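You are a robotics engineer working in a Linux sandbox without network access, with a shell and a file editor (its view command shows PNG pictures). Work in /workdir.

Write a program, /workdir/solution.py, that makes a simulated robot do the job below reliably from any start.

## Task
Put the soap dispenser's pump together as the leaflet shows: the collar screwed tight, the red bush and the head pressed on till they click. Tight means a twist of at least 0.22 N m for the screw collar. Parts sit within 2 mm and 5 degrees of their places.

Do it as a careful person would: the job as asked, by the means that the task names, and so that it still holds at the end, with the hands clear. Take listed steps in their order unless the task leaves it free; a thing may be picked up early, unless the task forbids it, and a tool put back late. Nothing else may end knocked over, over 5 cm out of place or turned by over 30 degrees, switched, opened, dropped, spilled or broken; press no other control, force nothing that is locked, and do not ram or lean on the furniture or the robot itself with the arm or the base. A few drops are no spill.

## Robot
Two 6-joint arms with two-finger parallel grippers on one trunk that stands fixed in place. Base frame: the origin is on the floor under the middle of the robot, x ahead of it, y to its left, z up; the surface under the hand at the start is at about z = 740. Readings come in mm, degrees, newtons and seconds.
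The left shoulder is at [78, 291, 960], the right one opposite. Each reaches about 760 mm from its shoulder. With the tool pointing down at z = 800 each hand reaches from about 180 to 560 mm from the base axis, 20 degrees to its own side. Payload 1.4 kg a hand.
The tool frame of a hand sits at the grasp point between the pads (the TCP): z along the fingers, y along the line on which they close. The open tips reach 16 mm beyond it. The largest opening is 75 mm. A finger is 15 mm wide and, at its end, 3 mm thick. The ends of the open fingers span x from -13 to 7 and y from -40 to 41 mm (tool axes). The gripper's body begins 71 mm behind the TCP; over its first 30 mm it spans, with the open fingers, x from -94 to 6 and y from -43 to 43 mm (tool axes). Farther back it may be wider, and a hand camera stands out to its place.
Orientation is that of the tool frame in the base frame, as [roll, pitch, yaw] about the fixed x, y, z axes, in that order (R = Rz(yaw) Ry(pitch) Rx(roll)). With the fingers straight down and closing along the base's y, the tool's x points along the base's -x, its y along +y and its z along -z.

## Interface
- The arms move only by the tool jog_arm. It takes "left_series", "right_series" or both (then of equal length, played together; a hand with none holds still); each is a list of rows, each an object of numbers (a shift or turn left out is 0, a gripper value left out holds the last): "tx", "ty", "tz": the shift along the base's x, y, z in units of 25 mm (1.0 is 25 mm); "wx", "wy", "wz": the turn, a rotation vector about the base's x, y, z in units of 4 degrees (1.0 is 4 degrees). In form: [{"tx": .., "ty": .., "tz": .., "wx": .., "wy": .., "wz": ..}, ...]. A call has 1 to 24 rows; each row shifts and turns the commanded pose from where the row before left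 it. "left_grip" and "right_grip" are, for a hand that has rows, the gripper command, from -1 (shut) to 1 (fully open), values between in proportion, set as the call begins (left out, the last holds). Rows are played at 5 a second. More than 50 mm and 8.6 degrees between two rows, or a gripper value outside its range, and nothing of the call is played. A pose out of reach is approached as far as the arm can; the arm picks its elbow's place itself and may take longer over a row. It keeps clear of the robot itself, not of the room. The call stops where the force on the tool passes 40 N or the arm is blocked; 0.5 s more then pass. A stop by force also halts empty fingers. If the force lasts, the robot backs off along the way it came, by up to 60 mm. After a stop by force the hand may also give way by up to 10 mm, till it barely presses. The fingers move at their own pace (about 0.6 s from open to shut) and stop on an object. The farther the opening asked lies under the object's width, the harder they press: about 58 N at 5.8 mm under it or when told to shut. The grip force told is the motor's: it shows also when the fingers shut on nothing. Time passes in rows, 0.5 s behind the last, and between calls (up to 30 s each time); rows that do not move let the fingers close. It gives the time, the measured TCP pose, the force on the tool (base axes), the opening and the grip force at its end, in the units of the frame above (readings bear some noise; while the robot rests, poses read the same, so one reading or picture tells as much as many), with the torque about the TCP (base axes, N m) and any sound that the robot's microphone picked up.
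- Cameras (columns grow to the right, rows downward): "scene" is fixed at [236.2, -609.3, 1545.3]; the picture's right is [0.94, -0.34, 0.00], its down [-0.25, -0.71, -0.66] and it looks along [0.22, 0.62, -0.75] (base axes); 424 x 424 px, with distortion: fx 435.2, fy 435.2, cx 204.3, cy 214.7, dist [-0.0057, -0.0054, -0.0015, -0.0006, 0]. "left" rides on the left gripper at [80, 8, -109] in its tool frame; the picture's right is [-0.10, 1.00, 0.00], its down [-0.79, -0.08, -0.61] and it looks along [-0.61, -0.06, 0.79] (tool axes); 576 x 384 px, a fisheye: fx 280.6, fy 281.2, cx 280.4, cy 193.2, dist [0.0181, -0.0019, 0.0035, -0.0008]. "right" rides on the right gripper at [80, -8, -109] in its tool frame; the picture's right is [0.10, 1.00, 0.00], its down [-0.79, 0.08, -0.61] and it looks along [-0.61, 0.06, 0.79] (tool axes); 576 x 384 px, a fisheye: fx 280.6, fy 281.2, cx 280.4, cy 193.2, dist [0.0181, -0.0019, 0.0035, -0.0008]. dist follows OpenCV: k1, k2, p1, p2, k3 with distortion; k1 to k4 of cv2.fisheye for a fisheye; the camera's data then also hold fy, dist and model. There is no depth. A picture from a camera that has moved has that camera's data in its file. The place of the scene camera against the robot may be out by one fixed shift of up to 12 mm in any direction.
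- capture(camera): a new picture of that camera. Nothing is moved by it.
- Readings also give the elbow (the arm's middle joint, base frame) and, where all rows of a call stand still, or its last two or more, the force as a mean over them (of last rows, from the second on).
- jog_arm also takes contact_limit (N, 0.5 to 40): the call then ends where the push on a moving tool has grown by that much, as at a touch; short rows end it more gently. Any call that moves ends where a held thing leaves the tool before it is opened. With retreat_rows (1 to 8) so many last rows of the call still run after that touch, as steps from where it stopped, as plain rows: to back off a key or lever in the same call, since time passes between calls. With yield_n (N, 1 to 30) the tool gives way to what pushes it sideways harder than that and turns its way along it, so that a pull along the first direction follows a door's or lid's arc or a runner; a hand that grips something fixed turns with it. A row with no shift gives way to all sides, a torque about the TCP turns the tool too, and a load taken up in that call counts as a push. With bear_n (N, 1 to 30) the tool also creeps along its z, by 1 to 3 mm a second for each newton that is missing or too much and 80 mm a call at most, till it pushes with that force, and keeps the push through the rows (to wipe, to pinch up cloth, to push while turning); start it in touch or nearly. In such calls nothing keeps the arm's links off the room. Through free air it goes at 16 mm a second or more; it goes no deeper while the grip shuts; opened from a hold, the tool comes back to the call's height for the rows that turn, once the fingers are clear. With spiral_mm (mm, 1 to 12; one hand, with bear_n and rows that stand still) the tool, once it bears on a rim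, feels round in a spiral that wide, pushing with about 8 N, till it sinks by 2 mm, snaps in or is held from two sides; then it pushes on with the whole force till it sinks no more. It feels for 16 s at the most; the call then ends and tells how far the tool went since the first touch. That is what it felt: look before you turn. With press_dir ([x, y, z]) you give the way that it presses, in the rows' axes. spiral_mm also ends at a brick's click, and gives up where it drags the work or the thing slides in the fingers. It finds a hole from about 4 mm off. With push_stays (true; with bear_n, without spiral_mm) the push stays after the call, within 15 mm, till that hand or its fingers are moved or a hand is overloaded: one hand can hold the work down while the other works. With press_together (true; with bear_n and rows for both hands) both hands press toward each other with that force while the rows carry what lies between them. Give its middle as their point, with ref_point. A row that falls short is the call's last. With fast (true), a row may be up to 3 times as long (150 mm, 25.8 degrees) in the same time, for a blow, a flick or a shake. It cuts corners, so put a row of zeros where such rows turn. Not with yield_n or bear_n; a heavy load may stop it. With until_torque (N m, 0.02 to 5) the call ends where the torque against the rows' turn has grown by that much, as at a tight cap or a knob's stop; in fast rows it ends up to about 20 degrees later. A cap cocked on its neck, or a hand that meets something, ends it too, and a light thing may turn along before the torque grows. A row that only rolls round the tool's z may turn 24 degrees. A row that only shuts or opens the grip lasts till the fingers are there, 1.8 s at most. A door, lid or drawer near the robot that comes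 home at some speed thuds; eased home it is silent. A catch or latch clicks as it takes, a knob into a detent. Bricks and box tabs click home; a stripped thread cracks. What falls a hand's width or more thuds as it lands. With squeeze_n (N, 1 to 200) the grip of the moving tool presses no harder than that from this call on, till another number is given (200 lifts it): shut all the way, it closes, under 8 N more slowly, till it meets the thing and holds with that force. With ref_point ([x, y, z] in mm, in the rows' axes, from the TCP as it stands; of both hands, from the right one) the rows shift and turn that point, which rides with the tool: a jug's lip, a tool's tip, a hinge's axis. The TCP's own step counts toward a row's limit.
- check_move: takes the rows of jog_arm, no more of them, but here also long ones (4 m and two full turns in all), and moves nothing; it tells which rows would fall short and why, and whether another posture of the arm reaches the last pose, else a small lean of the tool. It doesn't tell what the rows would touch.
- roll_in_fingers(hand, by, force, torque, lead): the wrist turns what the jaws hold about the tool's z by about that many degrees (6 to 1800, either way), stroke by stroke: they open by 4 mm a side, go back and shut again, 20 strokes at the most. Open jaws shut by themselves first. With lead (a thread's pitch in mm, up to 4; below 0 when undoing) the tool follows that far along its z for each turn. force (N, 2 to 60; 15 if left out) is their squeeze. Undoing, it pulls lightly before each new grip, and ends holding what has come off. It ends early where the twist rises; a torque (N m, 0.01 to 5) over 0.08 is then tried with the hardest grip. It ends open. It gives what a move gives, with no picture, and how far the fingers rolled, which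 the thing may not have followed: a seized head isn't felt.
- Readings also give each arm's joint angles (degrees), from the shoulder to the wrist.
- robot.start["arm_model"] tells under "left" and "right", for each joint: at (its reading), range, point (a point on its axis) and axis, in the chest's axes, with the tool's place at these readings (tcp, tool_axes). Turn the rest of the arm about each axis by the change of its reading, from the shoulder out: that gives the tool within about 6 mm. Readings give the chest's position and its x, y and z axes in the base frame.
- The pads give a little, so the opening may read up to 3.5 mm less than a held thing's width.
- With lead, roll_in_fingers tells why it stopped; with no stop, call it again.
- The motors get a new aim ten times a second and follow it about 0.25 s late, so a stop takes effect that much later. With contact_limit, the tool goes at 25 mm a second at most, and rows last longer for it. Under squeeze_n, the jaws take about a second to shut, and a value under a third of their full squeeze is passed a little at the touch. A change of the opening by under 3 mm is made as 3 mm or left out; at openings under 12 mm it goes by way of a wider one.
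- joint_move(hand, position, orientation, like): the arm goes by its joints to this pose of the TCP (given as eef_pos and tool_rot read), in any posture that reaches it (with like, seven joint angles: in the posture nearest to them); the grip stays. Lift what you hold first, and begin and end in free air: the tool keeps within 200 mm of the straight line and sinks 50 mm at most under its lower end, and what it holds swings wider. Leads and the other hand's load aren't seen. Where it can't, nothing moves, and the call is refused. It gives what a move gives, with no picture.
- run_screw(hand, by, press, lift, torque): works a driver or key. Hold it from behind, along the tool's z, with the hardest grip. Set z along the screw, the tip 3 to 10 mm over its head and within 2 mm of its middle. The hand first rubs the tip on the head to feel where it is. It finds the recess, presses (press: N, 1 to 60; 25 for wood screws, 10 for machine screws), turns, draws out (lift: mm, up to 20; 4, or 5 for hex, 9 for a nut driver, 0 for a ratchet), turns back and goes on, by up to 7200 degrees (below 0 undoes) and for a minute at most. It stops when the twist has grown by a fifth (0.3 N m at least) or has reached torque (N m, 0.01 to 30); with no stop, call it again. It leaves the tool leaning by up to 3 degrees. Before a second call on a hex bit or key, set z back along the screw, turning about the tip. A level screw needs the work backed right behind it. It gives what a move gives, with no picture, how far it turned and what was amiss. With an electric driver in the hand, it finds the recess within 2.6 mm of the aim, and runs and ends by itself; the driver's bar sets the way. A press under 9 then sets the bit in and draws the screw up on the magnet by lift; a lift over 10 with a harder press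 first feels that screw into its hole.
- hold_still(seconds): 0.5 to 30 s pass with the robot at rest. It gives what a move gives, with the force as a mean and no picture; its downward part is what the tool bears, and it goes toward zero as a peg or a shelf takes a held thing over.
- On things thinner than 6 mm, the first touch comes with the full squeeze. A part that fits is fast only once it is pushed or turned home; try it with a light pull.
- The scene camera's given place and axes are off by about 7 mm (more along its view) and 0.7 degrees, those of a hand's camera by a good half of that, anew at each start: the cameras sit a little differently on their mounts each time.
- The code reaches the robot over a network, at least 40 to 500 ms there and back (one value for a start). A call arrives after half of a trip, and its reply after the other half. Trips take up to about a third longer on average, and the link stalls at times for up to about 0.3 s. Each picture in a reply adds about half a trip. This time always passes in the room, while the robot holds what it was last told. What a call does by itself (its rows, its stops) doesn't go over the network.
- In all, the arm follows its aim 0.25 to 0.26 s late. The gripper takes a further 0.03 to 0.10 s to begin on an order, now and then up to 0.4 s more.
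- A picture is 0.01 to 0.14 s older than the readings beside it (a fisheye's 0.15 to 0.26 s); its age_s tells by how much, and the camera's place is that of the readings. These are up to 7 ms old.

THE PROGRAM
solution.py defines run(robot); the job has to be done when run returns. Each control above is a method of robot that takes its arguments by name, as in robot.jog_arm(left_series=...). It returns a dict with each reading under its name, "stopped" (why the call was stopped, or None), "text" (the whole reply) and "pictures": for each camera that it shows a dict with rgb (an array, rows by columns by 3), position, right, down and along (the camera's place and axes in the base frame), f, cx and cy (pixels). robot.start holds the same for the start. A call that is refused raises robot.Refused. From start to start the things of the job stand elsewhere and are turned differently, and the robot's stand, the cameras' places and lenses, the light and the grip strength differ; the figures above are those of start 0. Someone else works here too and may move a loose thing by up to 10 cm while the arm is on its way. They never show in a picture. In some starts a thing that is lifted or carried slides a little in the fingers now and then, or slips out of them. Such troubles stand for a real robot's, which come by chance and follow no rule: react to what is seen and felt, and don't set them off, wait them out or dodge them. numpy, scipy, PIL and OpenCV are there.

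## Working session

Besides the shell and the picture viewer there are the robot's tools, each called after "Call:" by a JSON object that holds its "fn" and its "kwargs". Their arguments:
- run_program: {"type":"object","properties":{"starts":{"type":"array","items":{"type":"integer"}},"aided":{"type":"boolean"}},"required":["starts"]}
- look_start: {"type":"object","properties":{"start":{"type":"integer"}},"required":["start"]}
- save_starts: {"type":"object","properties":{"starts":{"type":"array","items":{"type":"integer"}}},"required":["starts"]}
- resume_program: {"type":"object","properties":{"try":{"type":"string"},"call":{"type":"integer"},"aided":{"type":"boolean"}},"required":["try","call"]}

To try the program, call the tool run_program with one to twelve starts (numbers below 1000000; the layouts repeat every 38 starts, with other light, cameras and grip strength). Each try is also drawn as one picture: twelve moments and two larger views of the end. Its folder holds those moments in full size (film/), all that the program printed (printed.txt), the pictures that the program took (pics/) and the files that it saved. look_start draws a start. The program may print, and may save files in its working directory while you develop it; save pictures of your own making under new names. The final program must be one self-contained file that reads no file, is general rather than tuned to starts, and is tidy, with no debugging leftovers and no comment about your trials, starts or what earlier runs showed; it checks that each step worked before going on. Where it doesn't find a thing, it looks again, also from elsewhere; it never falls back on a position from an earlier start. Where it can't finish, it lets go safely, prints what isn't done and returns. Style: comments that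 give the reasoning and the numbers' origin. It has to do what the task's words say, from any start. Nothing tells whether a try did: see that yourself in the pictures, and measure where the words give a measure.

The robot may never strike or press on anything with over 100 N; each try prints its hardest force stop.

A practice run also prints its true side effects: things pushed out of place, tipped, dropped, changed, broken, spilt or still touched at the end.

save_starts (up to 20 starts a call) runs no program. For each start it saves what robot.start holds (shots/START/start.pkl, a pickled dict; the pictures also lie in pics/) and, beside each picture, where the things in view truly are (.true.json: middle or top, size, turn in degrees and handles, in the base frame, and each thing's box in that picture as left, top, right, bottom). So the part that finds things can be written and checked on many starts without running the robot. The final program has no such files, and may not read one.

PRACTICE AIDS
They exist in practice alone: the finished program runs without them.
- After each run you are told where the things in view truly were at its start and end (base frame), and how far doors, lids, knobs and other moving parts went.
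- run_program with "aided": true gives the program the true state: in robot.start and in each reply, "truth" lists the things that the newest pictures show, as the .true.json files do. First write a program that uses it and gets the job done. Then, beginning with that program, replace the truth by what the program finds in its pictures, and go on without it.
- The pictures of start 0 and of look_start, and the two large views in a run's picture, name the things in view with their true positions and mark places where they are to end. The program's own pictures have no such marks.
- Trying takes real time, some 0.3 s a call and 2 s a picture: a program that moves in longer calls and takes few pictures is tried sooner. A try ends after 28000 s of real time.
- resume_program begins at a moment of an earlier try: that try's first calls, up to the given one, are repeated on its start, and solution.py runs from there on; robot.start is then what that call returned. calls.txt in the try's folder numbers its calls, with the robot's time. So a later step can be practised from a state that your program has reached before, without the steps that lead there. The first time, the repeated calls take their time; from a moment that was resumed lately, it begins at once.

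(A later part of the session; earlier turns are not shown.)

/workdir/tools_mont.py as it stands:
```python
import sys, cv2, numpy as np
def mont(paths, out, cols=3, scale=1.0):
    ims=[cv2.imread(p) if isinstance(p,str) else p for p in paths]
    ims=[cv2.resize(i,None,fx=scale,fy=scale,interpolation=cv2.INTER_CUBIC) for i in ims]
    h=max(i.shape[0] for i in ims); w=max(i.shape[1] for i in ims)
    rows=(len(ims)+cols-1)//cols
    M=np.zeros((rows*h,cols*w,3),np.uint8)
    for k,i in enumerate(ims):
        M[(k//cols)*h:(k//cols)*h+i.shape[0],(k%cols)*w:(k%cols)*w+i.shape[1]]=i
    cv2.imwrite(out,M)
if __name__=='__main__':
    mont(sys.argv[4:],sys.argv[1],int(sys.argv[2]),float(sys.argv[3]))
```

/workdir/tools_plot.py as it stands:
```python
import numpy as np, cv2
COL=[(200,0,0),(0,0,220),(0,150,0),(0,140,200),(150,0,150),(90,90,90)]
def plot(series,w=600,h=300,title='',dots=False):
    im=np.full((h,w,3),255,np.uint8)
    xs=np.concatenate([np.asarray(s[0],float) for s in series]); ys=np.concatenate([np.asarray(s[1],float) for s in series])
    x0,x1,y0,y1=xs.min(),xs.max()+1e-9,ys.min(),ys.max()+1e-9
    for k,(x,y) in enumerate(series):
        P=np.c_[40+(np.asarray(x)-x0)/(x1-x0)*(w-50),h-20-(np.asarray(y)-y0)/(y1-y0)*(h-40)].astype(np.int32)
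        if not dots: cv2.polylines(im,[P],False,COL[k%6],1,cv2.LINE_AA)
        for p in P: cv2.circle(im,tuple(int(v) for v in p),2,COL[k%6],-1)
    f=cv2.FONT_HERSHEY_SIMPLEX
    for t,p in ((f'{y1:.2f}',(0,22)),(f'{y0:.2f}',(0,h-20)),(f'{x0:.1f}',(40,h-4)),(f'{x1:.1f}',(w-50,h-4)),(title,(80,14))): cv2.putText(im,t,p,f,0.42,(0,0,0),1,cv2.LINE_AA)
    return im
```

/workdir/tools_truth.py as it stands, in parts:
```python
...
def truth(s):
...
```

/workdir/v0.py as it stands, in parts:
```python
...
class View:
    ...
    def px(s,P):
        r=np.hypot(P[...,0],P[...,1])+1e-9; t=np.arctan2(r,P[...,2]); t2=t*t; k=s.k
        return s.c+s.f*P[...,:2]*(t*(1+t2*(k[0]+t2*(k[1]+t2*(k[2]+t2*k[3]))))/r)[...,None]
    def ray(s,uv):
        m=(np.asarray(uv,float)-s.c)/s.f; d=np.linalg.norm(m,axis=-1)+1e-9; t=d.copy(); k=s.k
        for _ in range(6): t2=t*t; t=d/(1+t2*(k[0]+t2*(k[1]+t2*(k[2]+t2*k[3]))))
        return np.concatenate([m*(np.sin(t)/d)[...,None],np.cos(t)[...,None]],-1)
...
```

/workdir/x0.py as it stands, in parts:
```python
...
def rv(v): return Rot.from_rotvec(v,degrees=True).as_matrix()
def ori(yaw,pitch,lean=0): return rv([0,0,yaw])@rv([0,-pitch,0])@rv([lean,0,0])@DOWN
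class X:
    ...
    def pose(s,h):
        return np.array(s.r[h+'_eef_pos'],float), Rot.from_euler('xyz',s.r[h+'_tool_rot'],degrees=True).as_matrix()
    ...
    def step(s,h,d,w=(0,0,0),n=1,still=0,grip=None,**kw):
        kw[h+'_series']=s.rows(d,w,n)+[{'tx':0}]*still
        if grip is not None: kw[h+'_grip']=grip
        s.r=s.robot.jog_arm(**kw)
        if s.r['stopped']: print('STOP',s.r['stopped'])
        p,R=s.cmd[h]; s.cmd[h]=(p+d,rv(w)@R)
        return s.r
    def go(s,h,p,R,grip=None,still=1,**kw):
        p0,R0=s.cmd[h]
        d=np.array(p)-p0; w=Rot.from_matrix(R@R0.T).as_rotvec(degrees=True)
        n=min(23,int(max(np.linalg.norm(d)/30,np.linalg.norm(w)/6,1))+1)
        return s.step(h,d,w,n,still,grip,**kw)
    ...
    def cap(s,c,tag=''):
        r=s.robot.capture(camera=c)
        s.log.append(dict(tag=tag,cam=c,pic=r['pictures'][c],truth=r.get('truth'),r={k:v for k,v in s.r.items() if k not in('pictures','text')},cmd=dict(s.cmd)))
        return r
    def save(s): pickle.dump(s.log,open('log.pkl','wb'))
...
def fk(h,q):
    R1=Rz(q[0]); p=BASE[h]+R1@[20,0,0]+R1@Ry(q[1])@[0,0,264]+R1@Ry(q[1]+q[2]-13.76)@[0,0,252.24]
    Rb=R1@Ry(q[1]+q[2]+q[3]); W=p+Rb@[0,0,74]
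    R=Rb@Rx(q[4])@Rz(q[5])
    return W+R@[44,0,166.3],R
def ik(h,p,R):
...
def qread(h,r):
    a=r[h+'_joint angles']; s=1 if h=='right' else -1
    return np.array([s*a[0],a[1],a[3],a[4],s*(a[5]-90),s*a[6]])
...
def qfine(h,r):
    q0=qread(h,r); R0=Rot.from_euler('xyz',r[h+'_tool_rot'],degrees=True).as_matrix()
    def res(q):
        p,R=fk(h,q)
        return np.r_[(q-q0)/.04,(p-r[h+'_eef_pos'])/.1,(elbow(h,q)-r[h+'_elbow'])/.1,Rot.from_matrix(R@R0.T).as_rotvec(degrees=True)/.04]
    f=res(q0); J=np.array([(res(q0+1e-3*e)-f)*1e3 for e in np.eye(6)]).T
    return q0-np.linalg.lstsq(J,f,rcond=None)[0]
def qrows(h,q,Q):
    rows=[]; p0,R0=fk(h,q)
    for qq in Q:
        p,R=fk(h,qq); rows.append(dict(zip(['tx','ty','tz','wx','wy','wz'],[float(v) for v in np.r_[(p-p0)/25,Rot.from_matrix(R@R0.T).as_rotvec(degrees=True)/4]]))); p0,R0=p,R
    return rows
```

```bash
cd /workdir; ls -l --time-style=full-iso runs/007_start*/solution.py runs/007_start*/film.png; python3 - <<'E'
import numpy as np,pickle,cv2
from tools_plot import plot
from tools_mont import mont
np.set_printoptions(suppress=True,linewidth=200,precision=2)
rec=pickle.load(open('runs/008_start7/rec.pkl','rb')); ims=[]
for mode in('step','pulse'):
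    for j in range(6):
        S=[]
        for h in('left','right'):
            R=[r for r in rec if r['mode']==mode and r['h']==h]; S.append(([r['par'][j] for r in R],[r['y1'][j]-r['y0'][j] for r in R]))
        ims.append(plot(S,title=f'{mode} j{j}',dots=True,w=560,h=330))
mont(ims,'tmp/j.png',3)
for h in('left','right'):
    R=[r for r in rec if r['mode']=='again' and r['h']==h]; E=np.array([r['y1']-r['Q'][-1] for r in R]); S=np.array([r['par'] for r in R])
    for sg in(1,-1): print(h,sg,np.array([E[S[:,j]==sg,j].mean() for j in range(6)]),np.array([E[S[:,j]==sg,j].std() for j in range(6)]))
E
```

```text
-rw-r--r-- 1 agent agent 1050460 1970-01-01 00:00:00.000000000 +0000 runs/007_start4/film.png
-rw-r--r-- 1 agent agent    4996 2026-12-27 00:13:34.108059361 +0000 runs/007_start4/solution.py
-rw-r--r-- 1 agent agent 1012647 1970-01-01 00:00:00.000000000 +0000 runs/007_start7/film.png
-rw-r--r-- 1 agent agent    4996 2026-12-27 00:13:34.158794895 +0000 runs/007_start7/solution.py
left 1 [-0.09 -0.4  -0.46 -0.14 -0.41 -0.09] [0.14 0.16 0.14 0.15 0.12 0.13]
left -1 [0.29 0.47 0.33 0.39 0.3  0.49] [0.12 0.15 0.18 0.16 0.12 0.24]
right 1 [-0.22 -0.47 -0.26 -0.31 -0.37 -0.38] [0.09 0.14 0.13 0.18 0.14 0.17]
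right -1 [0.16 0.59 0.52 0.33 0.23 0.14] [0.08 0.13 0.2  0.14 0.1  0.11]
```

View /workdir/tmp/j.png

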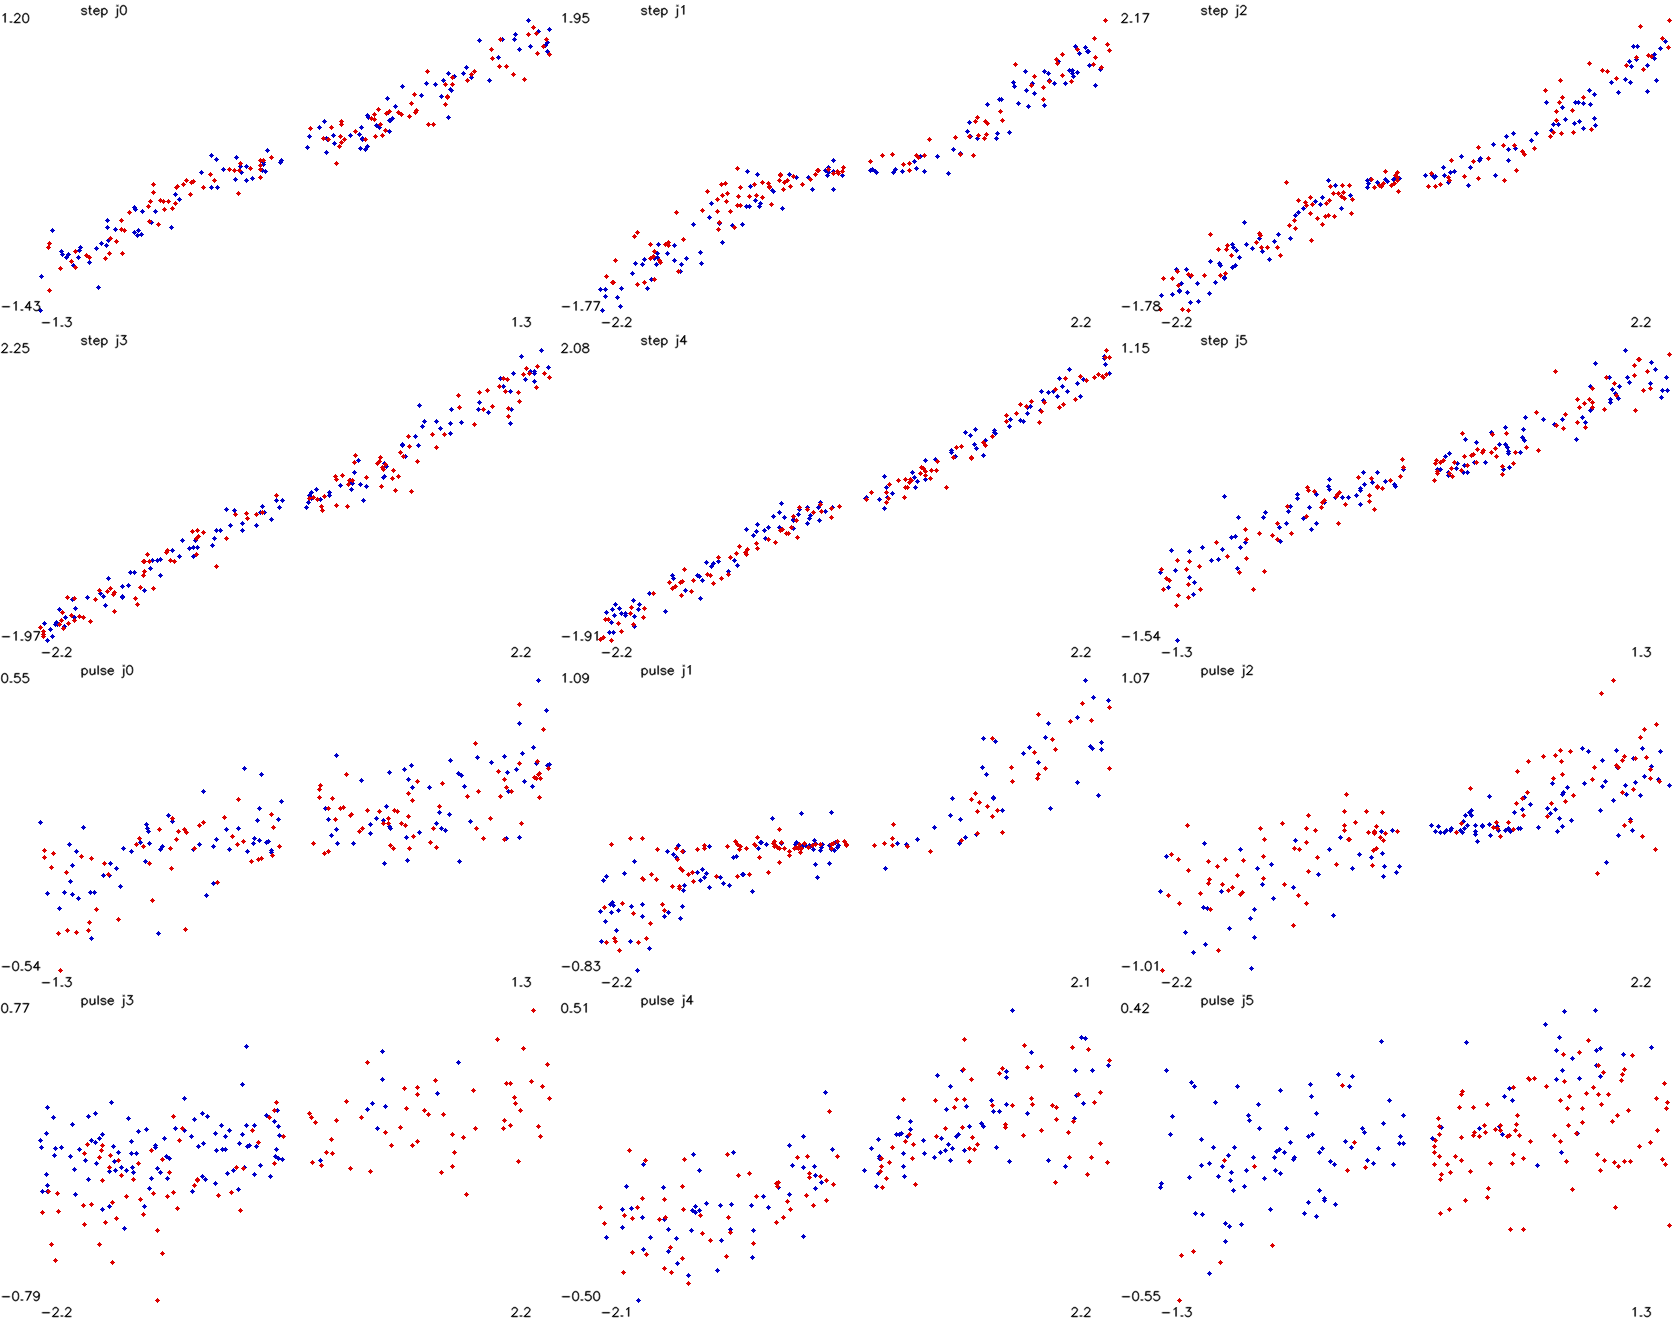

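```bash
cd /workdir; python3 - <<'E'
from x0 import *
from v0 import *
from scipy.optimize import least_squares
np.set_printoptions(suppress=True,linewidth=200,precision=2)
L=pickle.load(open('runs/008_start7/log.pkl','rb')); rec=[r for r in pickle.load(open('runs/008_start7/rec.pkl','rb')) if r['h']=='right']
cv2.imwrite('tmp/m.png',cv2.resize(L[0]['pic']['rgb'][:,:,::-1],None,fx=1.5,fy=1.5))
g=[cv2.cvtColor(l['pic']['rgb'],cv2.COLOR_RGB2GRAY).astype(np.float32) for l in L]
g=[np.clip(128+3*(cv2.GaussianBlur(x,(0,0),.7)-cv2.GaussianBlur(x,(0,0),4)),0,255).astype(np.uint8) for x in g]
mask=np.zeros_like(g[0]); mask[10:150,40:540]=255; mask[150:290,225:330]=255
p0=cv2.goodFeaturesToTrack(g[0],300,0.03,5,mask=mask)
V=[View(l['pic']) for l in L]; U=[]; OK=[]
for k in range(len(L)):
    d=V[0].ray(p0[:,0])@V[0].R.T; P=V[0].p+d*((750-V[0].p[2])/np.minimum(d[:,2],-.3))[:,None]; guess=V[k].px((P-V[k].p)@V[k].R).astype(np.float32)[:,None]
    p1,st,e=cv2.calcOpticalFlowPyrLK(g[0],g[k],p0,guess.copy(),winSize=(13,13),maxLevel=1,flags=cv2.OPTFLOW_USE_INITIAL_FLOW); U.append(p1[:,0]); OK.append(st[:,0]>0)
U=np.array(U); ok=np.all(OK,0); U=U[:,ok]; d=d[ok]; n=len(L); m=ok.sum(); print(m,'features')
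rho=1/np.linalg.norm(P[ok]-V[0].p,axis=1)*300
tcp=[np.array(l['r']['right_eef_pos']) for l in L]
def proj(k,x,rho):
    D=rv(x[3:]); return V[k].px((V[0].p+d*(300/rho)[:,None]-(tcp[k]+x[:3]+D@(V[k].p-tcp[k])))@(D@V[k].R))
Xs=np.zeros((n,6))
for it in range(6):
    r0=np.array([proj(k,Xs[k],rho)-U[k] for k in range(n)]); w=1/np.sqrt(1+(np.linalg.norm(r0,axis=2)/(.3 if it>1 else 2))**2)
    H=np.zeros((6*n+m,6*n+m)); b=np.zeros(6*n+m)
    for k in range(n):
        J=np.zeros((m,2,6*n+m)); f=proj(k,Xs[k],rho)
        for j in range(6): J[:,:,6*k+j]=(proj(k,Xs[k]+1e-3*np.eye(6)[j],rho)-f)*1e3
        J[np.arange(m),:,6*n+np.arange(m)]=(proj(k,Xs[k],rho+1e-4)-f)*1e4
        J=(J*w[k][:,None,None]).reshape(2*m,-1)/.2; H+=J.T@J; b-=J.T@(r0[k]*w[k][:,None]).ravel()/.2
    pr=np.r_[np.full(6,1e6),np.tile([1/4]*3+[1]*3,n-1),np.full(m,1e-3)]; b[:6*n]-=pr[:6*n]*Xs.ravel()
    dx=np.linalg.solve(H+np.diag(pr),b); Xs+=dx[:6*n].reshape(n,6); rho+=dx[6*n:]
print('median resid',np.median(abs(r0)))
print('sd',Xs.std(0))
Q=np.array([r['y1'] for r in rec[:n]]); S=np.sign([r['y1']-r['y0'] for r in rec[:n]]); E=np.array([r['y1']-r['Q'][-1] for r in rec[:n]])
for name,A in(('q',Q),('q+sign',np.c_[Q,S]),('q+err',np.c_[Q,E])):
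    A=np.c_[A-A.mean(0),np.ones(n)]; c=np.linalg.lstsq(A,Xs,rcond=None)[0]; print(name,'left over',(Xs-A@c).std(0)); 
    if name=='q+sign': print(c.T)
print(Xs[:10])
E
```

```text
126 features
median resid 0.2859015909212417
sd [0.43 0.81 0.34 0.14 0.11 0.16]
q left over [0.23 0.69 0.2  0.09 0.05 0.13]
q+sign left over [0.17 0.26 0.18 0.07 0.04 0.05]
[[-0.28 -0.15 -0.12  0.18  0.06  0.07  0.1   0.07  0.14  0.02  0.03  0.01  0.  ]
 [-0.04 -0.2  -0.18 -0.12  0.23  0.16 -0.68 -0.1  -0.01  0.05  0.03 -0.02 -0.07]
 [-0.17 -0.07  0.15  0.17 -0.07  0.   -0.02  0.05  0.1  -0.01 -0.05 -0.01 -0.11]
 [ 0.03 -0.04 -0.04 -0.03  0.05  0.01 -0.    0.02 -0.01 -0.01  0.05  0.02  0.02]
 [ 0.05 -0.04 -0.03 -0.02 -0.01 -0.03 -0.01 -0.03 -0.02 -0.01  0.01  0.01  0.02]
 [-0.02 -0.06 -0.06 -0.04  0.01  0.04 -0.13 -0.    0.01  0.01 -0.01  0.02 -0.04]]
q+err left over [0.15 0.36 0.17 0.08 0.04 0.07]
[[-0.   -0.   -0.    0.    0.    0.  ]
 [ 0.47 -0.83  0.09  0.08  0.06 -0.19]
 [ 0.36  0.04  0.53  0.05 -0.01 -0.13]
 [-0.12 -0.59 -0.67  0.19  0.21 -0.3 ]
 [ 0.17 -0.41 -0.6   0.24  0.34 -0.16]
 [-0.46  0.75 -0.2   0.11  0.16  0.19]
 [-0.38  1.15 -0.56  0.13  0.14  0.14]
 [-0.71  0.41 -0.46  0.02 -0.    0.14]
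 [-0.53  0.56 -0.18  0.05  0.    0.04]
 [-0.37  0.83 -0.19  0.02  0.06 -0.05]]
```

```bash
cd /workdir; cat >> x0.py <<'E'
LIM=np.array([[-140,140],[-85,115],[18,172],[-86,86],[-86,86],[-115,115]])
def okq(q): return q is not None and (q>LIM[:,0]).all() and (q<LIM[:,1]).all()
def goq(x,T,still=2,**kw):
    Q={}
    n=1
    for h,q in T.items():
        q0=ik(h,*x.cmd[h]); P=[fk(h,q0+(q-q0)*s) for s in np.linspace(0,1,11)]
        n=max(n,int(max(max(np.linalg.norm(b[0]-a[0])/40,np.degrees(Rot.from_matrix(b[1]@a[1].T).magnitude())/7.5) for a,b in zip(P,P[1:]))*10)+1)
    rows={h:qrows(h,ik(h,*x.cmd[h]),[ik(h,*x.cmd[h])+(q-ik(h,*x.cmd[h]))*min(1,k/n) for k in range(1,n+1+still)]) for h,q in T.items()}
    for k in range(0,n+still,24):
        x.r=x.robot.jog_arm(**{h+'_series':rows[h][k:k+24] for h in T},**kw)
        if x.r['stopped']: print('STOP',x.r['stopped'])
    for h,q in T.items(): x.cmd[h]=fk(h,q)
E
cat x0.py > solution.py; cat >> solution.py <<'E'
def run(robot):
    x=X(robot); rng=np.random.default_rng(1); H=('left','right'); out=open('out.txt','w')
    park={'left':ik('left',np.array([270,420,1000.]),ori(20,0)),'right':ik('right',np.array([270,-420,1000.]),ori(-20,0))}
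    goq(x,park)
    for h in H:
        s=1 if h=='left' else -1; k=0
        while k<36:
            R=ori(rng.uniform(-110,110),rng.uniform(-20,45),rng.uniform(-15,15)); p=np.array([rng.uniform(250,560),s*rng.uniform(-60,380),rng.uniform(925,1000)])
            if k%3==2: p=np.array([rng.uniform(230,300),s*rng.uniform(0,300),rng.uniform(800,900)]); R=ori(-s*rng.uniform(0,50),rng.uniform(-10,25))
            q=ik(h,p,R)
            if not okq(q): continue
            c=p+R@[80,0,-109]; al=R@[-.61,0,.79]; d=np.array([470,s*30,770])-c; d/=np.linalg.norm(d)
            if d@al<.85 or d@R[:,0]<-.6 or (k%3!=2 and c[2]<930): continue
            p0,R0=x.cmd[h]
            if p0[2]<925: x.go(h,[p0[0],p0[1],960],R0)
            if k%3==2:
                qq=ik(h,np.r_[p[:2],960],R)
                if not okq(qq): continue
                goq(x,{h:qq},still=0)
            y=qfine(h,x.r); goq(x,{h:q}); x.cap(h,'cal'); x.log[-1]['dir']=np.sign(q-y); k+=1
        p0,R0=x.cmd[h]; x.go(h,[p0[0],p0[1],980],R0); goq(x,park)
    x.save()
    for g in(1,0,-.6,-1):
        goq(x,park,left_grip=g,right_grip=g,still=4)
        for h in H: x.cap(h,'grip')
    goq(x,park,left_grip=1,right_grip=1,still=4)
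    h='right'; goq(x,{h:ik(h,np.array([330,-200,950.]),ori(20,10))}); y=qfine(h,x.r); goq(x,{h:y},still=0)
    for mode in('hold','zero1','zero6','tiny','j1'):
        Y=[]
        for k in range(12):
            if mode=='hold': x.r=robot.hold_still(seconds=.5)
            elif mode=='zero1': x.r=robot.jog_arm(right_series=[{'tx':0}])
            elif mode=='zero6': x.r=robot.jog_arm(right_series=[{'tx':0}]*6)
            elif mode=='tiny': x.r=robot.jog_arm(right_series=[{'tx':.002*(-1)**k}])
            else: y=y+[0,.4*(1 if k<6 else -1),0,0,0,0]; goq(x,{h:y},still=0)
            Y.append(qfine(h,x.r))
        print(mode,np.diff(Y,axis=0).std(0).round(3),np.ptp(Y,axis=0).round(2),file=out)
    x.save()
E
```

```text
(no output)
```

Call:
{"fn": "run_program", "kwargs": {"starts": [4,8,16], "aided": true}}

```text
start 4: the program ran to its end; ended at 415 s after 270 calls; force stops 0; side effects: none; picture: runs/009_start4/film.png
truly, at the start (base frame, mm): soap dispenser middle [516.0, -29.0, 811.0], turned 96.0 degrees; seal ring middle [569.0, -213.0, 745.0], turned 28.0 degrees; pump barrel middle [554.0, 174.0, 780.0], turned 119.0 degrees; dip tube middle [448.0, -413.0, 789.0], turned -83.0 degrees; valve ball middle [354.0, 80.0, 746.0], turned 103.0 degrees; pump spring middle [379.0, -86.0, 758.0], turned -132.0 degrees; pump piston middle [441.0, -350.0, 785.0], turned -83.0 degrees; guide bush middle [436.0, 31.0, 747.0], turned 68.0 degrees; screw collar middle [559.0, -126.0, 751.0], turned -116.0 degrees; pump head middle [478.0, 106.0, 765.0], turned 52.0 degrees; drying board middle [434.0, -286.0, 777.0], turned -83.0 degrees; drying board middle [436.0, 173.0, 771.0], turned -88.0 degrees
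truly, at the end (base frame, mm): soap dispenser middle [516.0, -29.0, 811.0], turned 96.0 degrees; seal ring middle [569.0, -213.0, 745.0], turned 28.0 degrees; pump barrel middle [554.0, 174.0, 780.0], turned 119.0 degrees; dip tube middle [448.0, -413.0, 789.0], turned -83.0 degrees; valve ball middle [354.0, 80.0, 746.0], turned 103.0 degrees; pump spring middle [379.0, -86.0, 758.0], turned -132.0 degrees; pump piston middle [441.0, -350.0, 785.0], turned -83.0 degrees; guide bush middle [436.0, 31.0, 747.0], turned 68.0 degrees; screw collar middle [559.0, -126.0, 751.0], turned -116.0 degrees; pump head middle [478.0, 106.0, 765.0], turned 52.0 degrees; drying board middle [436.0, 173.0, 771.0], turned -88.0 degrees

start 8: the program ran to its end; ended at 364 s after 270 calls; force stops 0; side effects: none; picture: runs/009_start8/film.png
truly, at the start (base frame, mm): soap dispenser middle [549.0, 10.0, 811.0], turned 177.0 degrees; seal ring middle [552.0, -155.0, 745.0], turned -140.0 degrees; pump barrel middle [445.0, 340.0, 780.0], turned 176.0 degrees; dip tube middle [455.0, -298.0, 789.0], turned -90.0 degrees; valve ball middle [382.0, 198.0, 746.0], turned 35.0 degrees; pump spring middle [390.0, -325.0, 758.0], turned 102.0 degrees; pump piston middle [455.0, -234.0, 785.0], turned -90.0 degrees; guide bush middle [431.0, 37.0, 747.0], turned 168.0 degrees; screw collar middle [368.0, 25.0, 751.0], turned -78.0 degrees; pump head middle [545.0, 217.0, 753.0], turned -34.0 degrees; drying board middle [474.0, 196.0, 771.0], turned -92.0 degrees; drying board middle [455.0, -170.0, 777.0], turned -90.0 degrees
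truly, at the end (base frame, mm): soap dispenser middle [549.0, 10.0, 811.0], turned 177.0 degrees; seal ring middle [552.0, -155.0, 745.0], turned -140.0 degrees; pump barrel middle [445.0, 340.0, 780.0], turned 176.0 degrees; valve ball middle [382.0, 198.0, 746.0], turned 35.0 degrees; pump spring middle [390.0, -325.0, 758.0], turned 102.0 degrees; pump piston middle [455.0, -234.0, 785.0], turned -90.0 degrees; guide bush middle [431.0, 37.0, 747.0], turned 168.0 degrees; screw collar middle [368.0, 25.0, 751.0], turned -78.0 degrees; pump head middle [545.0, 217.0, 753.0], turned -34.0 degrees; drying board middle [474.0, 196.0, 771.0], turned -92.0 degrees; drying board middle [455.0, -170.0, 777.0], turned -90.0 degrees; leaflet middle [721.0, 5.0, 873.0], turned -87.0 degrees

start 16: the program ran to its end; ended at 394 s after 270 calls; force stops 0; side effects: none; picture: runs/009_start16/film.png
truly, at the start (base frame, mm): soap dispenser middle [532.0, 15.0, 811.0], turned -86.0 degrees; seal ring middle [415.0, -35.0, 745.0], turned -110.0 degrees; pump barrel middle [460.0, 367.0, 780.0], turned 98.0 degrees; dip tube middle [460.0, -398.0, 789.0], turned -90.0 degrees; valve ball middle [367.0, 272.0, 746.0], turned 18.0 degrees; pump spring middle [534.0, -378.0, 758.0], turned -132.0 degrees; pump piston middle [461.0, -334.0, 785.0], turned -90.0 degrees; guide bush middle [366.0, -207.0, 747.0], turned -112.0 degrees; screw collar middle [498.0, -209.0, 763.0], turned 11.0 degrees; pump head middle [378.0, 24.0, 753.0], turned -91.0 degrees; drying board middle [455.0, 200.0, 771.0], turned -90.0 degrees; drying board middle [461.0, -270.0, 777.0], turned -90.0 degrees
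truly, at the end (base frame, mm): soap dispenser middle [532.0, 15.0, 811.0], turned -86.0 degrees; seal ring middle [415.0, -35.0, 745.0], turned -110.0 degrees; pump barrel middle [460.0, 367.0, 780.0], turned 98.0 degrees; valve ball middle [367.0, 272.0, 746.0], turned 18.0 degrees; guide bush middle [366.0, -207.0, 747.0], turned -112.0 degrees; screw collar middle [498.0, -209.0, 763.0], turned 11.0 degrees; pump head middle [378.0, 24.0, 753.0], turned -91.0 degrees; drying board middle [455.0, 200.0, 771.0], turned -90.0 degrees
```

```bash
cd /workdir; cat runs/009_*/out.txt; python3 - <<'E'
import pickle,cv2,numpy as np
from tools_mont import mont
L=pickle.load(open('runs/009_start8/log.pkl','rb'))
mont([cv2.rotate(np.clip(l['pic']['rgb'][:,:,::-1]*1.7,0,255).astype(np.uint8),cv2.ROTATE_180) for l in L if l['tag']=='grip' and l['cam']=='right'],'tmp/m.png',2,1.6)
E
```

```text
hold [0.007 0.005 0.016 0.009 0.012 0.014] [0.02 0.01 0.08 0.04 0.03 0.05]
zero1 [0.002 0.002 0.004 0.003 0.001 0.001] [0.01 0.01 0.03 0.01 0.   0.  ]
zero6 [0.004 0.004 0.008 0.004 0.01  0.003] [0.03 0.02 0.03 0.02 0.04 0.02]
tiny [0.046 0.008 0.346 0.118 0.025 0.019] [0.12 0.05 1.3  0.43 0.05 0.04]
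j1 [0.08  0.609 1.668 0.814 0.064 0.023] [0.21 1.99 4.04 1.89 0.17 0.07]
hold [0.014 0.01  0.019 0.013 0.019 0.004] [0.05 0.09 0.19 0.07 0.07 0.01]
zero1 [0.007 0.022 0.029 0.013 0.009 0.002] [0.05 0.14 0.24 0.08 0.04 0.01]
zero6 [0.004 0.006 0.015 0.009 0.004 0.002] [0.02 0.05 0.07 0.03 0.01 0.01]
tiny [0.02  0.03  0.027 0.011 0.004 0.024] [0.09 0.11 0.12 0.03 0.01 0.1 ]
j1 [0.065 0.468 0.995 0.46  0.086 0.067] [0.17 2.01 3.93 2.08 0.31 0.22]
hold [0.01  0.023 0.033 0.015 0.014 0.004] [0.05 0.11 0.16 0.04 0.04 0.01]
zero1 [0.003 0.003 0.01  0.021 0.004 0.002] [0.02 0.02 0.04 0.07 0.01 0.01]
zero6 [0.005 0.015 0.026 0.017 0.008 0.004] [0.05 0.1  0.13 0.05 0.04 0.02]
tiny [0.002 0.007 0.006 0.005 0.001 0.001] [0.01 0.02 0.02 0.02 0.   0.  ]
j1 [0.087 0.856 2.13  0.31  0.11  0.073] [0.19 3.36 5.54 0.78 0.28 0.26]
```

View /workdir/tmp/m.png

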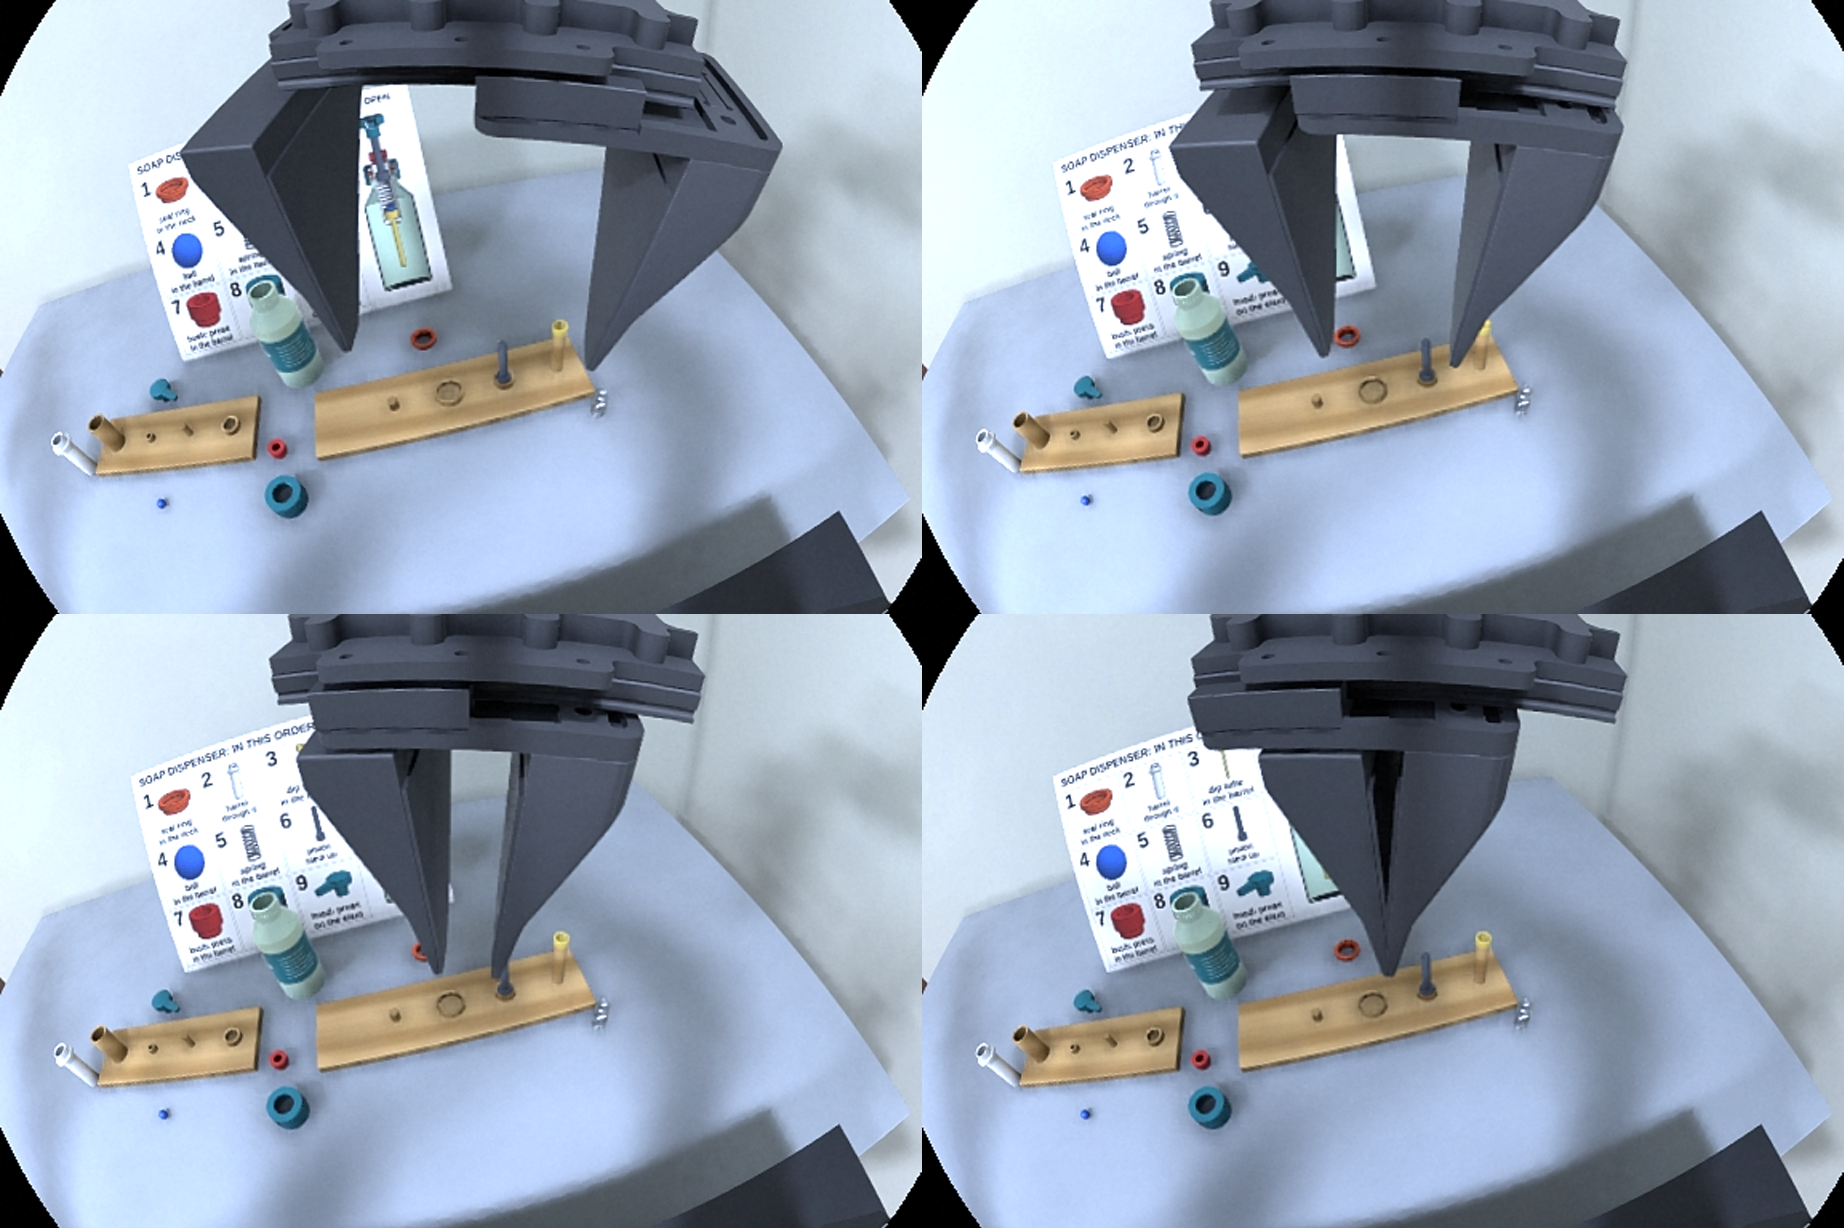

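```bash
cd /workdir; cat x0.py > solution.py; cat >> solution.py <<'E'
def run(robot):
    x=X(robot); out=open('out.txt','w'); np.set_printoptions(suppress=True,linewidth=200,precision=2)
    h='right'; goq(x,{h:ik(h,np.array([330,-200,950.]),ori(20,10))}); y=qfine(h,x.r); goq(x,{h:y},still=0)
    def rep(t): 
        p,R=x.pose(h); print(t,x.r['t'],'dq',qfine(h,x.r)-ik(h,*x.cmd[h]),'dp',p-x.cmd[h][0],'p',p,x.r[h+'_wrist_force'],x.r['stopped'],file=out)
    rep('start')
    for k in range(12):
        y=y+[0,.4*(1 if k<6 else -1),0,0,0,0]; goq(x,{h:y},still=0); rep('j1')
    for k in range(6):
        y=y+[0,0,.5*(1 if k<3 else -1),0,0,0]; goq(x,{h:y},still=0); rep('j2')
    for k in range(12):
        x.step(h,np.array([0,0,-2. if k<6 else 2.])); rep('z')
    print(x.r['text'],file=out)
E
```

```text
(no output)
```

Call:
{"fn": "run_program", "kwargs": {"starts": [16]}}

```text
start 16: the program ran to its end; ended at 31 s after 32 calls; force stops 0; side effects: none; picture: runs/010_start16/film.png
truly, at the start (base frame, mm): soap dispenser middle [532.0, 15.0, 811.0], turned -86.0 degrees; seal ring middle [415.0, -35.0, 745.0], turned -110.0 degrees; pump barrel middle [460.0, 367.0, 780.0], turned 98.0 degrees; dip tube middle [460.0, -398.0, 789.0], turned -90.0 degrees; valve ball middle [367.0, 272.0, 746.0], turned 18.0 degrees; pump spring middle [534.0, -378.0, 758.0], turned -132.0 degrees; pump piston middle [461.0, -334.0, 785.0], turned -90.0 degrees; guide bush middle [366.0, -207.0, 747.0], turned -112.0 degrees; screw collar middle [498.0, -209.0, 763.0], turned 11.0 degrees; pump head middle [378.0, 24.0, 753.0], turned -91.0 degrees; drying board middle [455.0, 200.0, 771.0], turned -90.0 degrees; drying board middle [461.0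, -270.0, 777.0], turned -90.0 degrees
truly, at the end (base frame, mm): soap dispenser middle [532.0, 15.0, 811.0], turned -86.0 degrees; seal ring middle [415.0, -35.0, 745.0], turned -110.0 degrees; pump barrel middle [460.0, 367.0, 780.0], turned 98.0 degrees; dip tube middle [460.0, -398.0, 789.0], turned -90.0 degrees; valve ball middle [367.0, 272.0, 746.0], turned 18.0 degrees; pump spring middle [534.0, -378.0, 758.0], turned -132.0 degrees; pump piston middle [461.0, -334.0, 785.0], turned -90.0 degrees; guide bush middle [366.0, -207.0, 747.0], turned -112.0 degrees; screw collar middle [498.0, -209.0, 763.0], turned 11.0 degrees; pump head middle [378.0, 24.0, 753.0], turned -91.0 degrees; drying board middle [461.0, -270.0, 777.0], turned -90.0 degrees; drying board middle [455.0, 200.0, 771.0], turned -90.0 degrees
```

```bash
cd /workdir; head -31 runs/010_*/out.txt
```

```text
start 3.5 dq [ 0.01  0.01  0.   -0.02 -0.    0.  ] dp [ 0.08  0.1  -0.  ] p [ 331.4 -198.7  949.1] [-0.8, -0.5, -0.4] None
j1 4.4 dq [ 0.03 -0.08  0.02 -0.06  0.01  0.01] dp [0.06 0.13 0.28] p [ 331.3 -198.7  947.5] [-1.6, -0.5, 0.1] None
j1 5.3 dq [ 0.03 -0.34 -0.   -0.04 -0.    0.01] dp [0.25 0.26 1.66] p [ 331.4 -198.6  947. ] [-0.3, -0.6, 0.3] None
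j1 6.2 dq [-0.02 -0.25  0.01 -0.   -0.01 -0.01] dp [-0.05 -0.1   1.24] p [ 331.  -199.   944.7] [-2.9, -1.3, -0.4] None
j1 7.2 dq [ 0.03 -0.45  0.08 -0.04 -0.01  0.02] dp [-0.23  0.14  1.72] p [ 330.7 -198.8  943.3] [-1.5, -0.6, 0.2] None
j1 8.1 dq [ 0.01 -0.15  0.05 -0.02 -0.01  0.01] dp [-0.11  0.09  0.5 ] p [ 330.7 -198.9  940.2] [-1.8, -0.1, -0.5] None
j1 8.9 dq [ 0.01 -0.5   0.09 -0.04 -0.01  0.01] dp [0.03 0.14 1.88] p [ 330.7 -198.9  939.7] [-1.5, -0.4, 0.0] None
j1 9.8 dq [ 0.01 -0.12  0.07 -0.04 -0.01  0.01] dp [-0.11  0.09  0.2 ] p [ 330.7 -198.9  939.9] [-0.3, 0.6, -0.8] None
j1 10.7 dq [-0.03  0.25  0.07 -0.01 -0.02 -0.01] dp [-0.33 -0.16 -1.48] p [ 330.6 -199.1  940.1] [3.8, 1.0, -0.6] None
j1 11.6 dq [-0.03  0.65  0.04  0.13 -0.02 -0.01] dp [-0.85 -0.3  -3.26] p [ 330.2 -199.2  940.2] [0.1, 1.2, -1.2] None
j1 12.5 dq [-0.03  0.65  0.04  0.14  0.01 -0.02] dp [-0.85 -0.54 -3.24] p [ 330.3 -199.4  942.1] [2.4, 0.3, -0.6] None
j1 13.4 dq [-0.05  0.73  0.05  0.07 -0.01 -0.02] dp [-0.64 -0.47 -3.62] p [ 330.6 -199.3  943.6] [0.5, 0.7, -0.5] None
j1 14.4 dq [-0.07  0.76  0.02  0.07  0.02  0.01] dp [-0.42 -0.7  -3.6 ] p [ 330.9 -199.5  945.5] [3.6, 1.3, 0.4] None
j2 15.3 dq [-0.08  0.33 -0.13 -0.04  0.01  0.01] dp [ 0.93 -0.17 -1.05] p [ 330.  -199.8  945.9] [3.5, 1.9, 1.4] None
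j2 16.2 dq [-0.15  0.32 -0.22  0.05 -0.01 -0.07] dp [ 1.   -0.43 -0.61] p [ 327.8 -200.9  944.2] [3.7, 1.7, 0.8] None
j2 17.1 dq [-0.02  0.31 -0.19  0.11  0.02 -0.01] dp [ 0.49 -0.09 -0.7 ] p [ 325.  -201.4  942. ] [0.4, -0.2, 0.0] None
j2 18.0 dq [-0.06  0.31  0.31  0.07  0.01 -0.03] dp [-1.6  -1.03 -2.71] p [ 325.2 -201.5  942.1] [-1.0, 0.8, -2.2] None
j2 18.9 dq [-0.05  0.31  0.05  0.17  0.01 -0.03] dp [-0.87 -0.67 -1.65] p [ 328.2 -200.3  945.3] [-1.5, -1.6, -2.2] None
j2 19.8 dq [-0.09  0.28  0.5   0.15  0.01 -0.  ] dp [-2.72 -1.6  -3.4 ] p [ 328.6 -200.4  945.7] [0.9, -0.7, -1.1] None
z 20.6 dq [-0.06  0.23  0.14  0.3   0.    0.02] dp [-1.82 -1.   -1.7 ] p [ 329.5 -199.8  945.4] [-0.3, -0.2, -0.7] None
z 21.5 dq [-0.05  0.18 -0.3   0.37  0.    0.02] dp [-0.12 -0.3   0.5 ] p [ 331.2 -199.1  945.6] [1.3, 0.8, 0.5] None
z 22.4 dq [-0.07  0.13 -0.34  0.35  0.01  0.02] dp [ 0.18 -0.3   0.9 ] p [ 331.5 -199.1  944. ] [1.1, 0.9, 0.0] None
z 23.3 dq [-0.05  0.07 -0.26  0.29  0.    0.03] dp [ 0.08 -0.2   0.8 ] p [ 331.4 -199.   941.9] [1.5, 0.8, 0.7] None
z 24.2 dq [-0.04  0.   -0.28  0.25 -0.    0.03] dp [ 0.38 -0.    1.3 ] p [ 331.7 -198.8  940.4] [1.0, -0.5, 1.2] None
z 25.1 dq [-0.06 -0.06 -0.4   0.38  0.    0.02] dp [ 0.48 -0.1   2.  ] p [ 331.8 -198.9  939.1] [0.9, 0.8, 0.6] None
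z 26.0 dq [-0.06  0.01 -0.03 -0.06  0.    0.02] dp [ 0.48 -0.1   0.1 ] p [ 331.8 -198.9  939.2] [0.2, -0.3, -1.1] None
z 26.9 dq [-0.    0.07  0.32 -0.25 -0.02  0.05] dp [-0.52 -0.   -1.7 ] p [ 330.8 -198.8  939.4] [-3.3, -0.1, -1.6] None
z 27.8 dq [ 0.08  0.13  0.51 -0.5   0.01  0.04] dp [-0.52  0.2  -2.8 ] p [ 330.8 -198.6  940.3] [-0.5, -0.4, -1.5] None
z 28.7 dq [-0.06  0.16  0.71 -0.43  0.    0.02] dp [-1.52 -0.9  -3.8 ] p [ 329.8 -199.7  941.3] [-2.3, -0.6, -2.5] None
z 29.5 dq [-0.06  0.22  0.55 -0.35  0.    0.02] dp [-1.12 -0.7  -3.4 ] p [ 330.2 -199.5  943.7] [1.3, 0.2, -1.1] None
z 30.4 dq [ 0.02  0.28  0.61 -0.35  0.01  0.01] dp [-1.42 -0.5  -3.9 ] p [ 329.9 -199.3  945.2] [0.3, -0.2, -0.8] None
```

```bash
cd /workdir; python3 - <<'E'
from x0 import *
np.set_printoptions(suppress=True,linewidth=200,precision=1)
for s in (8,):
  L=pickle.load(open(f'runs/009_start{s}/log.pkl','rb')); last=0
  for k,l in enumerate(L):
    h=l['cam']; e=np.array(l['r'][h+'_eef_pos'])-l['cmd'][h][0]
    if np.linalg.norm(e-last)>14: print(k,h,l['cmd'][h][0],e,ik(h,*l['cmd'][h]),qread(h,l['r']))
    last=e
E
```

```text
62 right [ 230.3 -283.7  870.7] [-0.1  0.3 85.9] [  5.2 -34.1 154.   36.2  -0.6  -1.4] [  5.5 -36.4 135.2  57.5  -0.4  -1.3]
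66 right [ 502.8 -217.8  994.9] [17.   0.4 94.8] [  6.2  24.3  73.4  62.5 -25.6 -72.5] [  6.1  32.6  39.4  83.3 -25.5 -72.4]
67 right [366.3 -54.6 945.9] [ 0.7 -2.  81.3] [37.5 18.9 89.9 52.6 -5.4 -9.3] [ 36.9  21.1  68.3  72.8  -6.2 -10.2]
69 right [294.6 -30.2 954.8] [-16.1   8.9  85.9] [45.6 23.8 80.7 82.   7.6 97.4] [51.7 17.7 68.8 87.1 13.5 70.9]
70 right [ 471.4 -295.4  949.8] [-89.1 149.4  91.3] [  2.8  34.7  65.2  75.9  -6.  -49.1] [ 21.6  22.7  62.6  85.7 -12.1 -14. ]
72 left [ 270.  420. 1000.] [-0.6  1.  -2.6] [28.2  3.  97.  80.   0.   8.2] [28.3  3.  97.6 79.6 -0.3  8.2]
73 right [ 270. -420. 1000.] [-19.8 253.5  80.7] [-28.2   3.   97.   80.   -0.   -8.2] [29.4 -9.5 89.2 87.5  3.3 47.5]
74 left [ 270.  420. 1000.] [-0.7  0.8 -2.6] [28.2  3.  97.  80.   0.   8.2] [28.4  3.  97.6 79.6 -0.1  8.2]
75 right [ 270. -420. 1000.] [-20.3 253.4  80.5] [-28.2   3.   97.   80.   -0.   -8.2] [29.3 -9.5 89.2 87.6  2.9 47. ]
76 left [ 270.  420. 1000.] [-0.7  0.7 -2.6] [28.2  3.  97.  80.   0.   8.2] [28.4  3.  97.6 79.6 -0.1  8.2]
77 right [ 270. -420. 1000.] [-20.4 253.6  80.5] [-28.2   3.   97.   80.   -0.   -8.2] [29.3 -9.5 89.2 87.6  2.9 47. ]
78 left [ 270.  420. 1000.] [-0.6  0.7 -2.5] [28.2  3.  97.  80.   0.   8.2] [28.4  3.  97.5 79.6 -0.1  8.2]
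79 right [ 270. -420. 1000.] [-20.5 253.6  80.5] [-28.2   3.   97.   80.   -0.   -8.2] [29.4 -9.5 89.2 87.6  2.9 47. ]
```

```bash
cd /workdir
python3 - <<'E'
import pickle,cv2,numpy as np
from tools_mont import mont
ims=[]
for s in range(12):
    d=pickle.load(open(f'shots/{s}/start.pkl','rb')); im=d['pictures']['right']['rgb'][:,:,::-1]
    c=cv2.resize(np.clip(im[125:225,170:400]*1.5,0,255).astype(np.uint8),None,fx=2,fy=2,interpolation=cv2.INTER_CUBIC)
    for u in((205,155),(350,168)): cv2.drawMarker(c,((u[0]-170)*2,(u[1]-125)*2),(0,0,255),cv2.MARKER_CROSS,12)
    ims.append(c)
mont(ims,'tmp/m.png',4)
E
```

```text
(no output)
```

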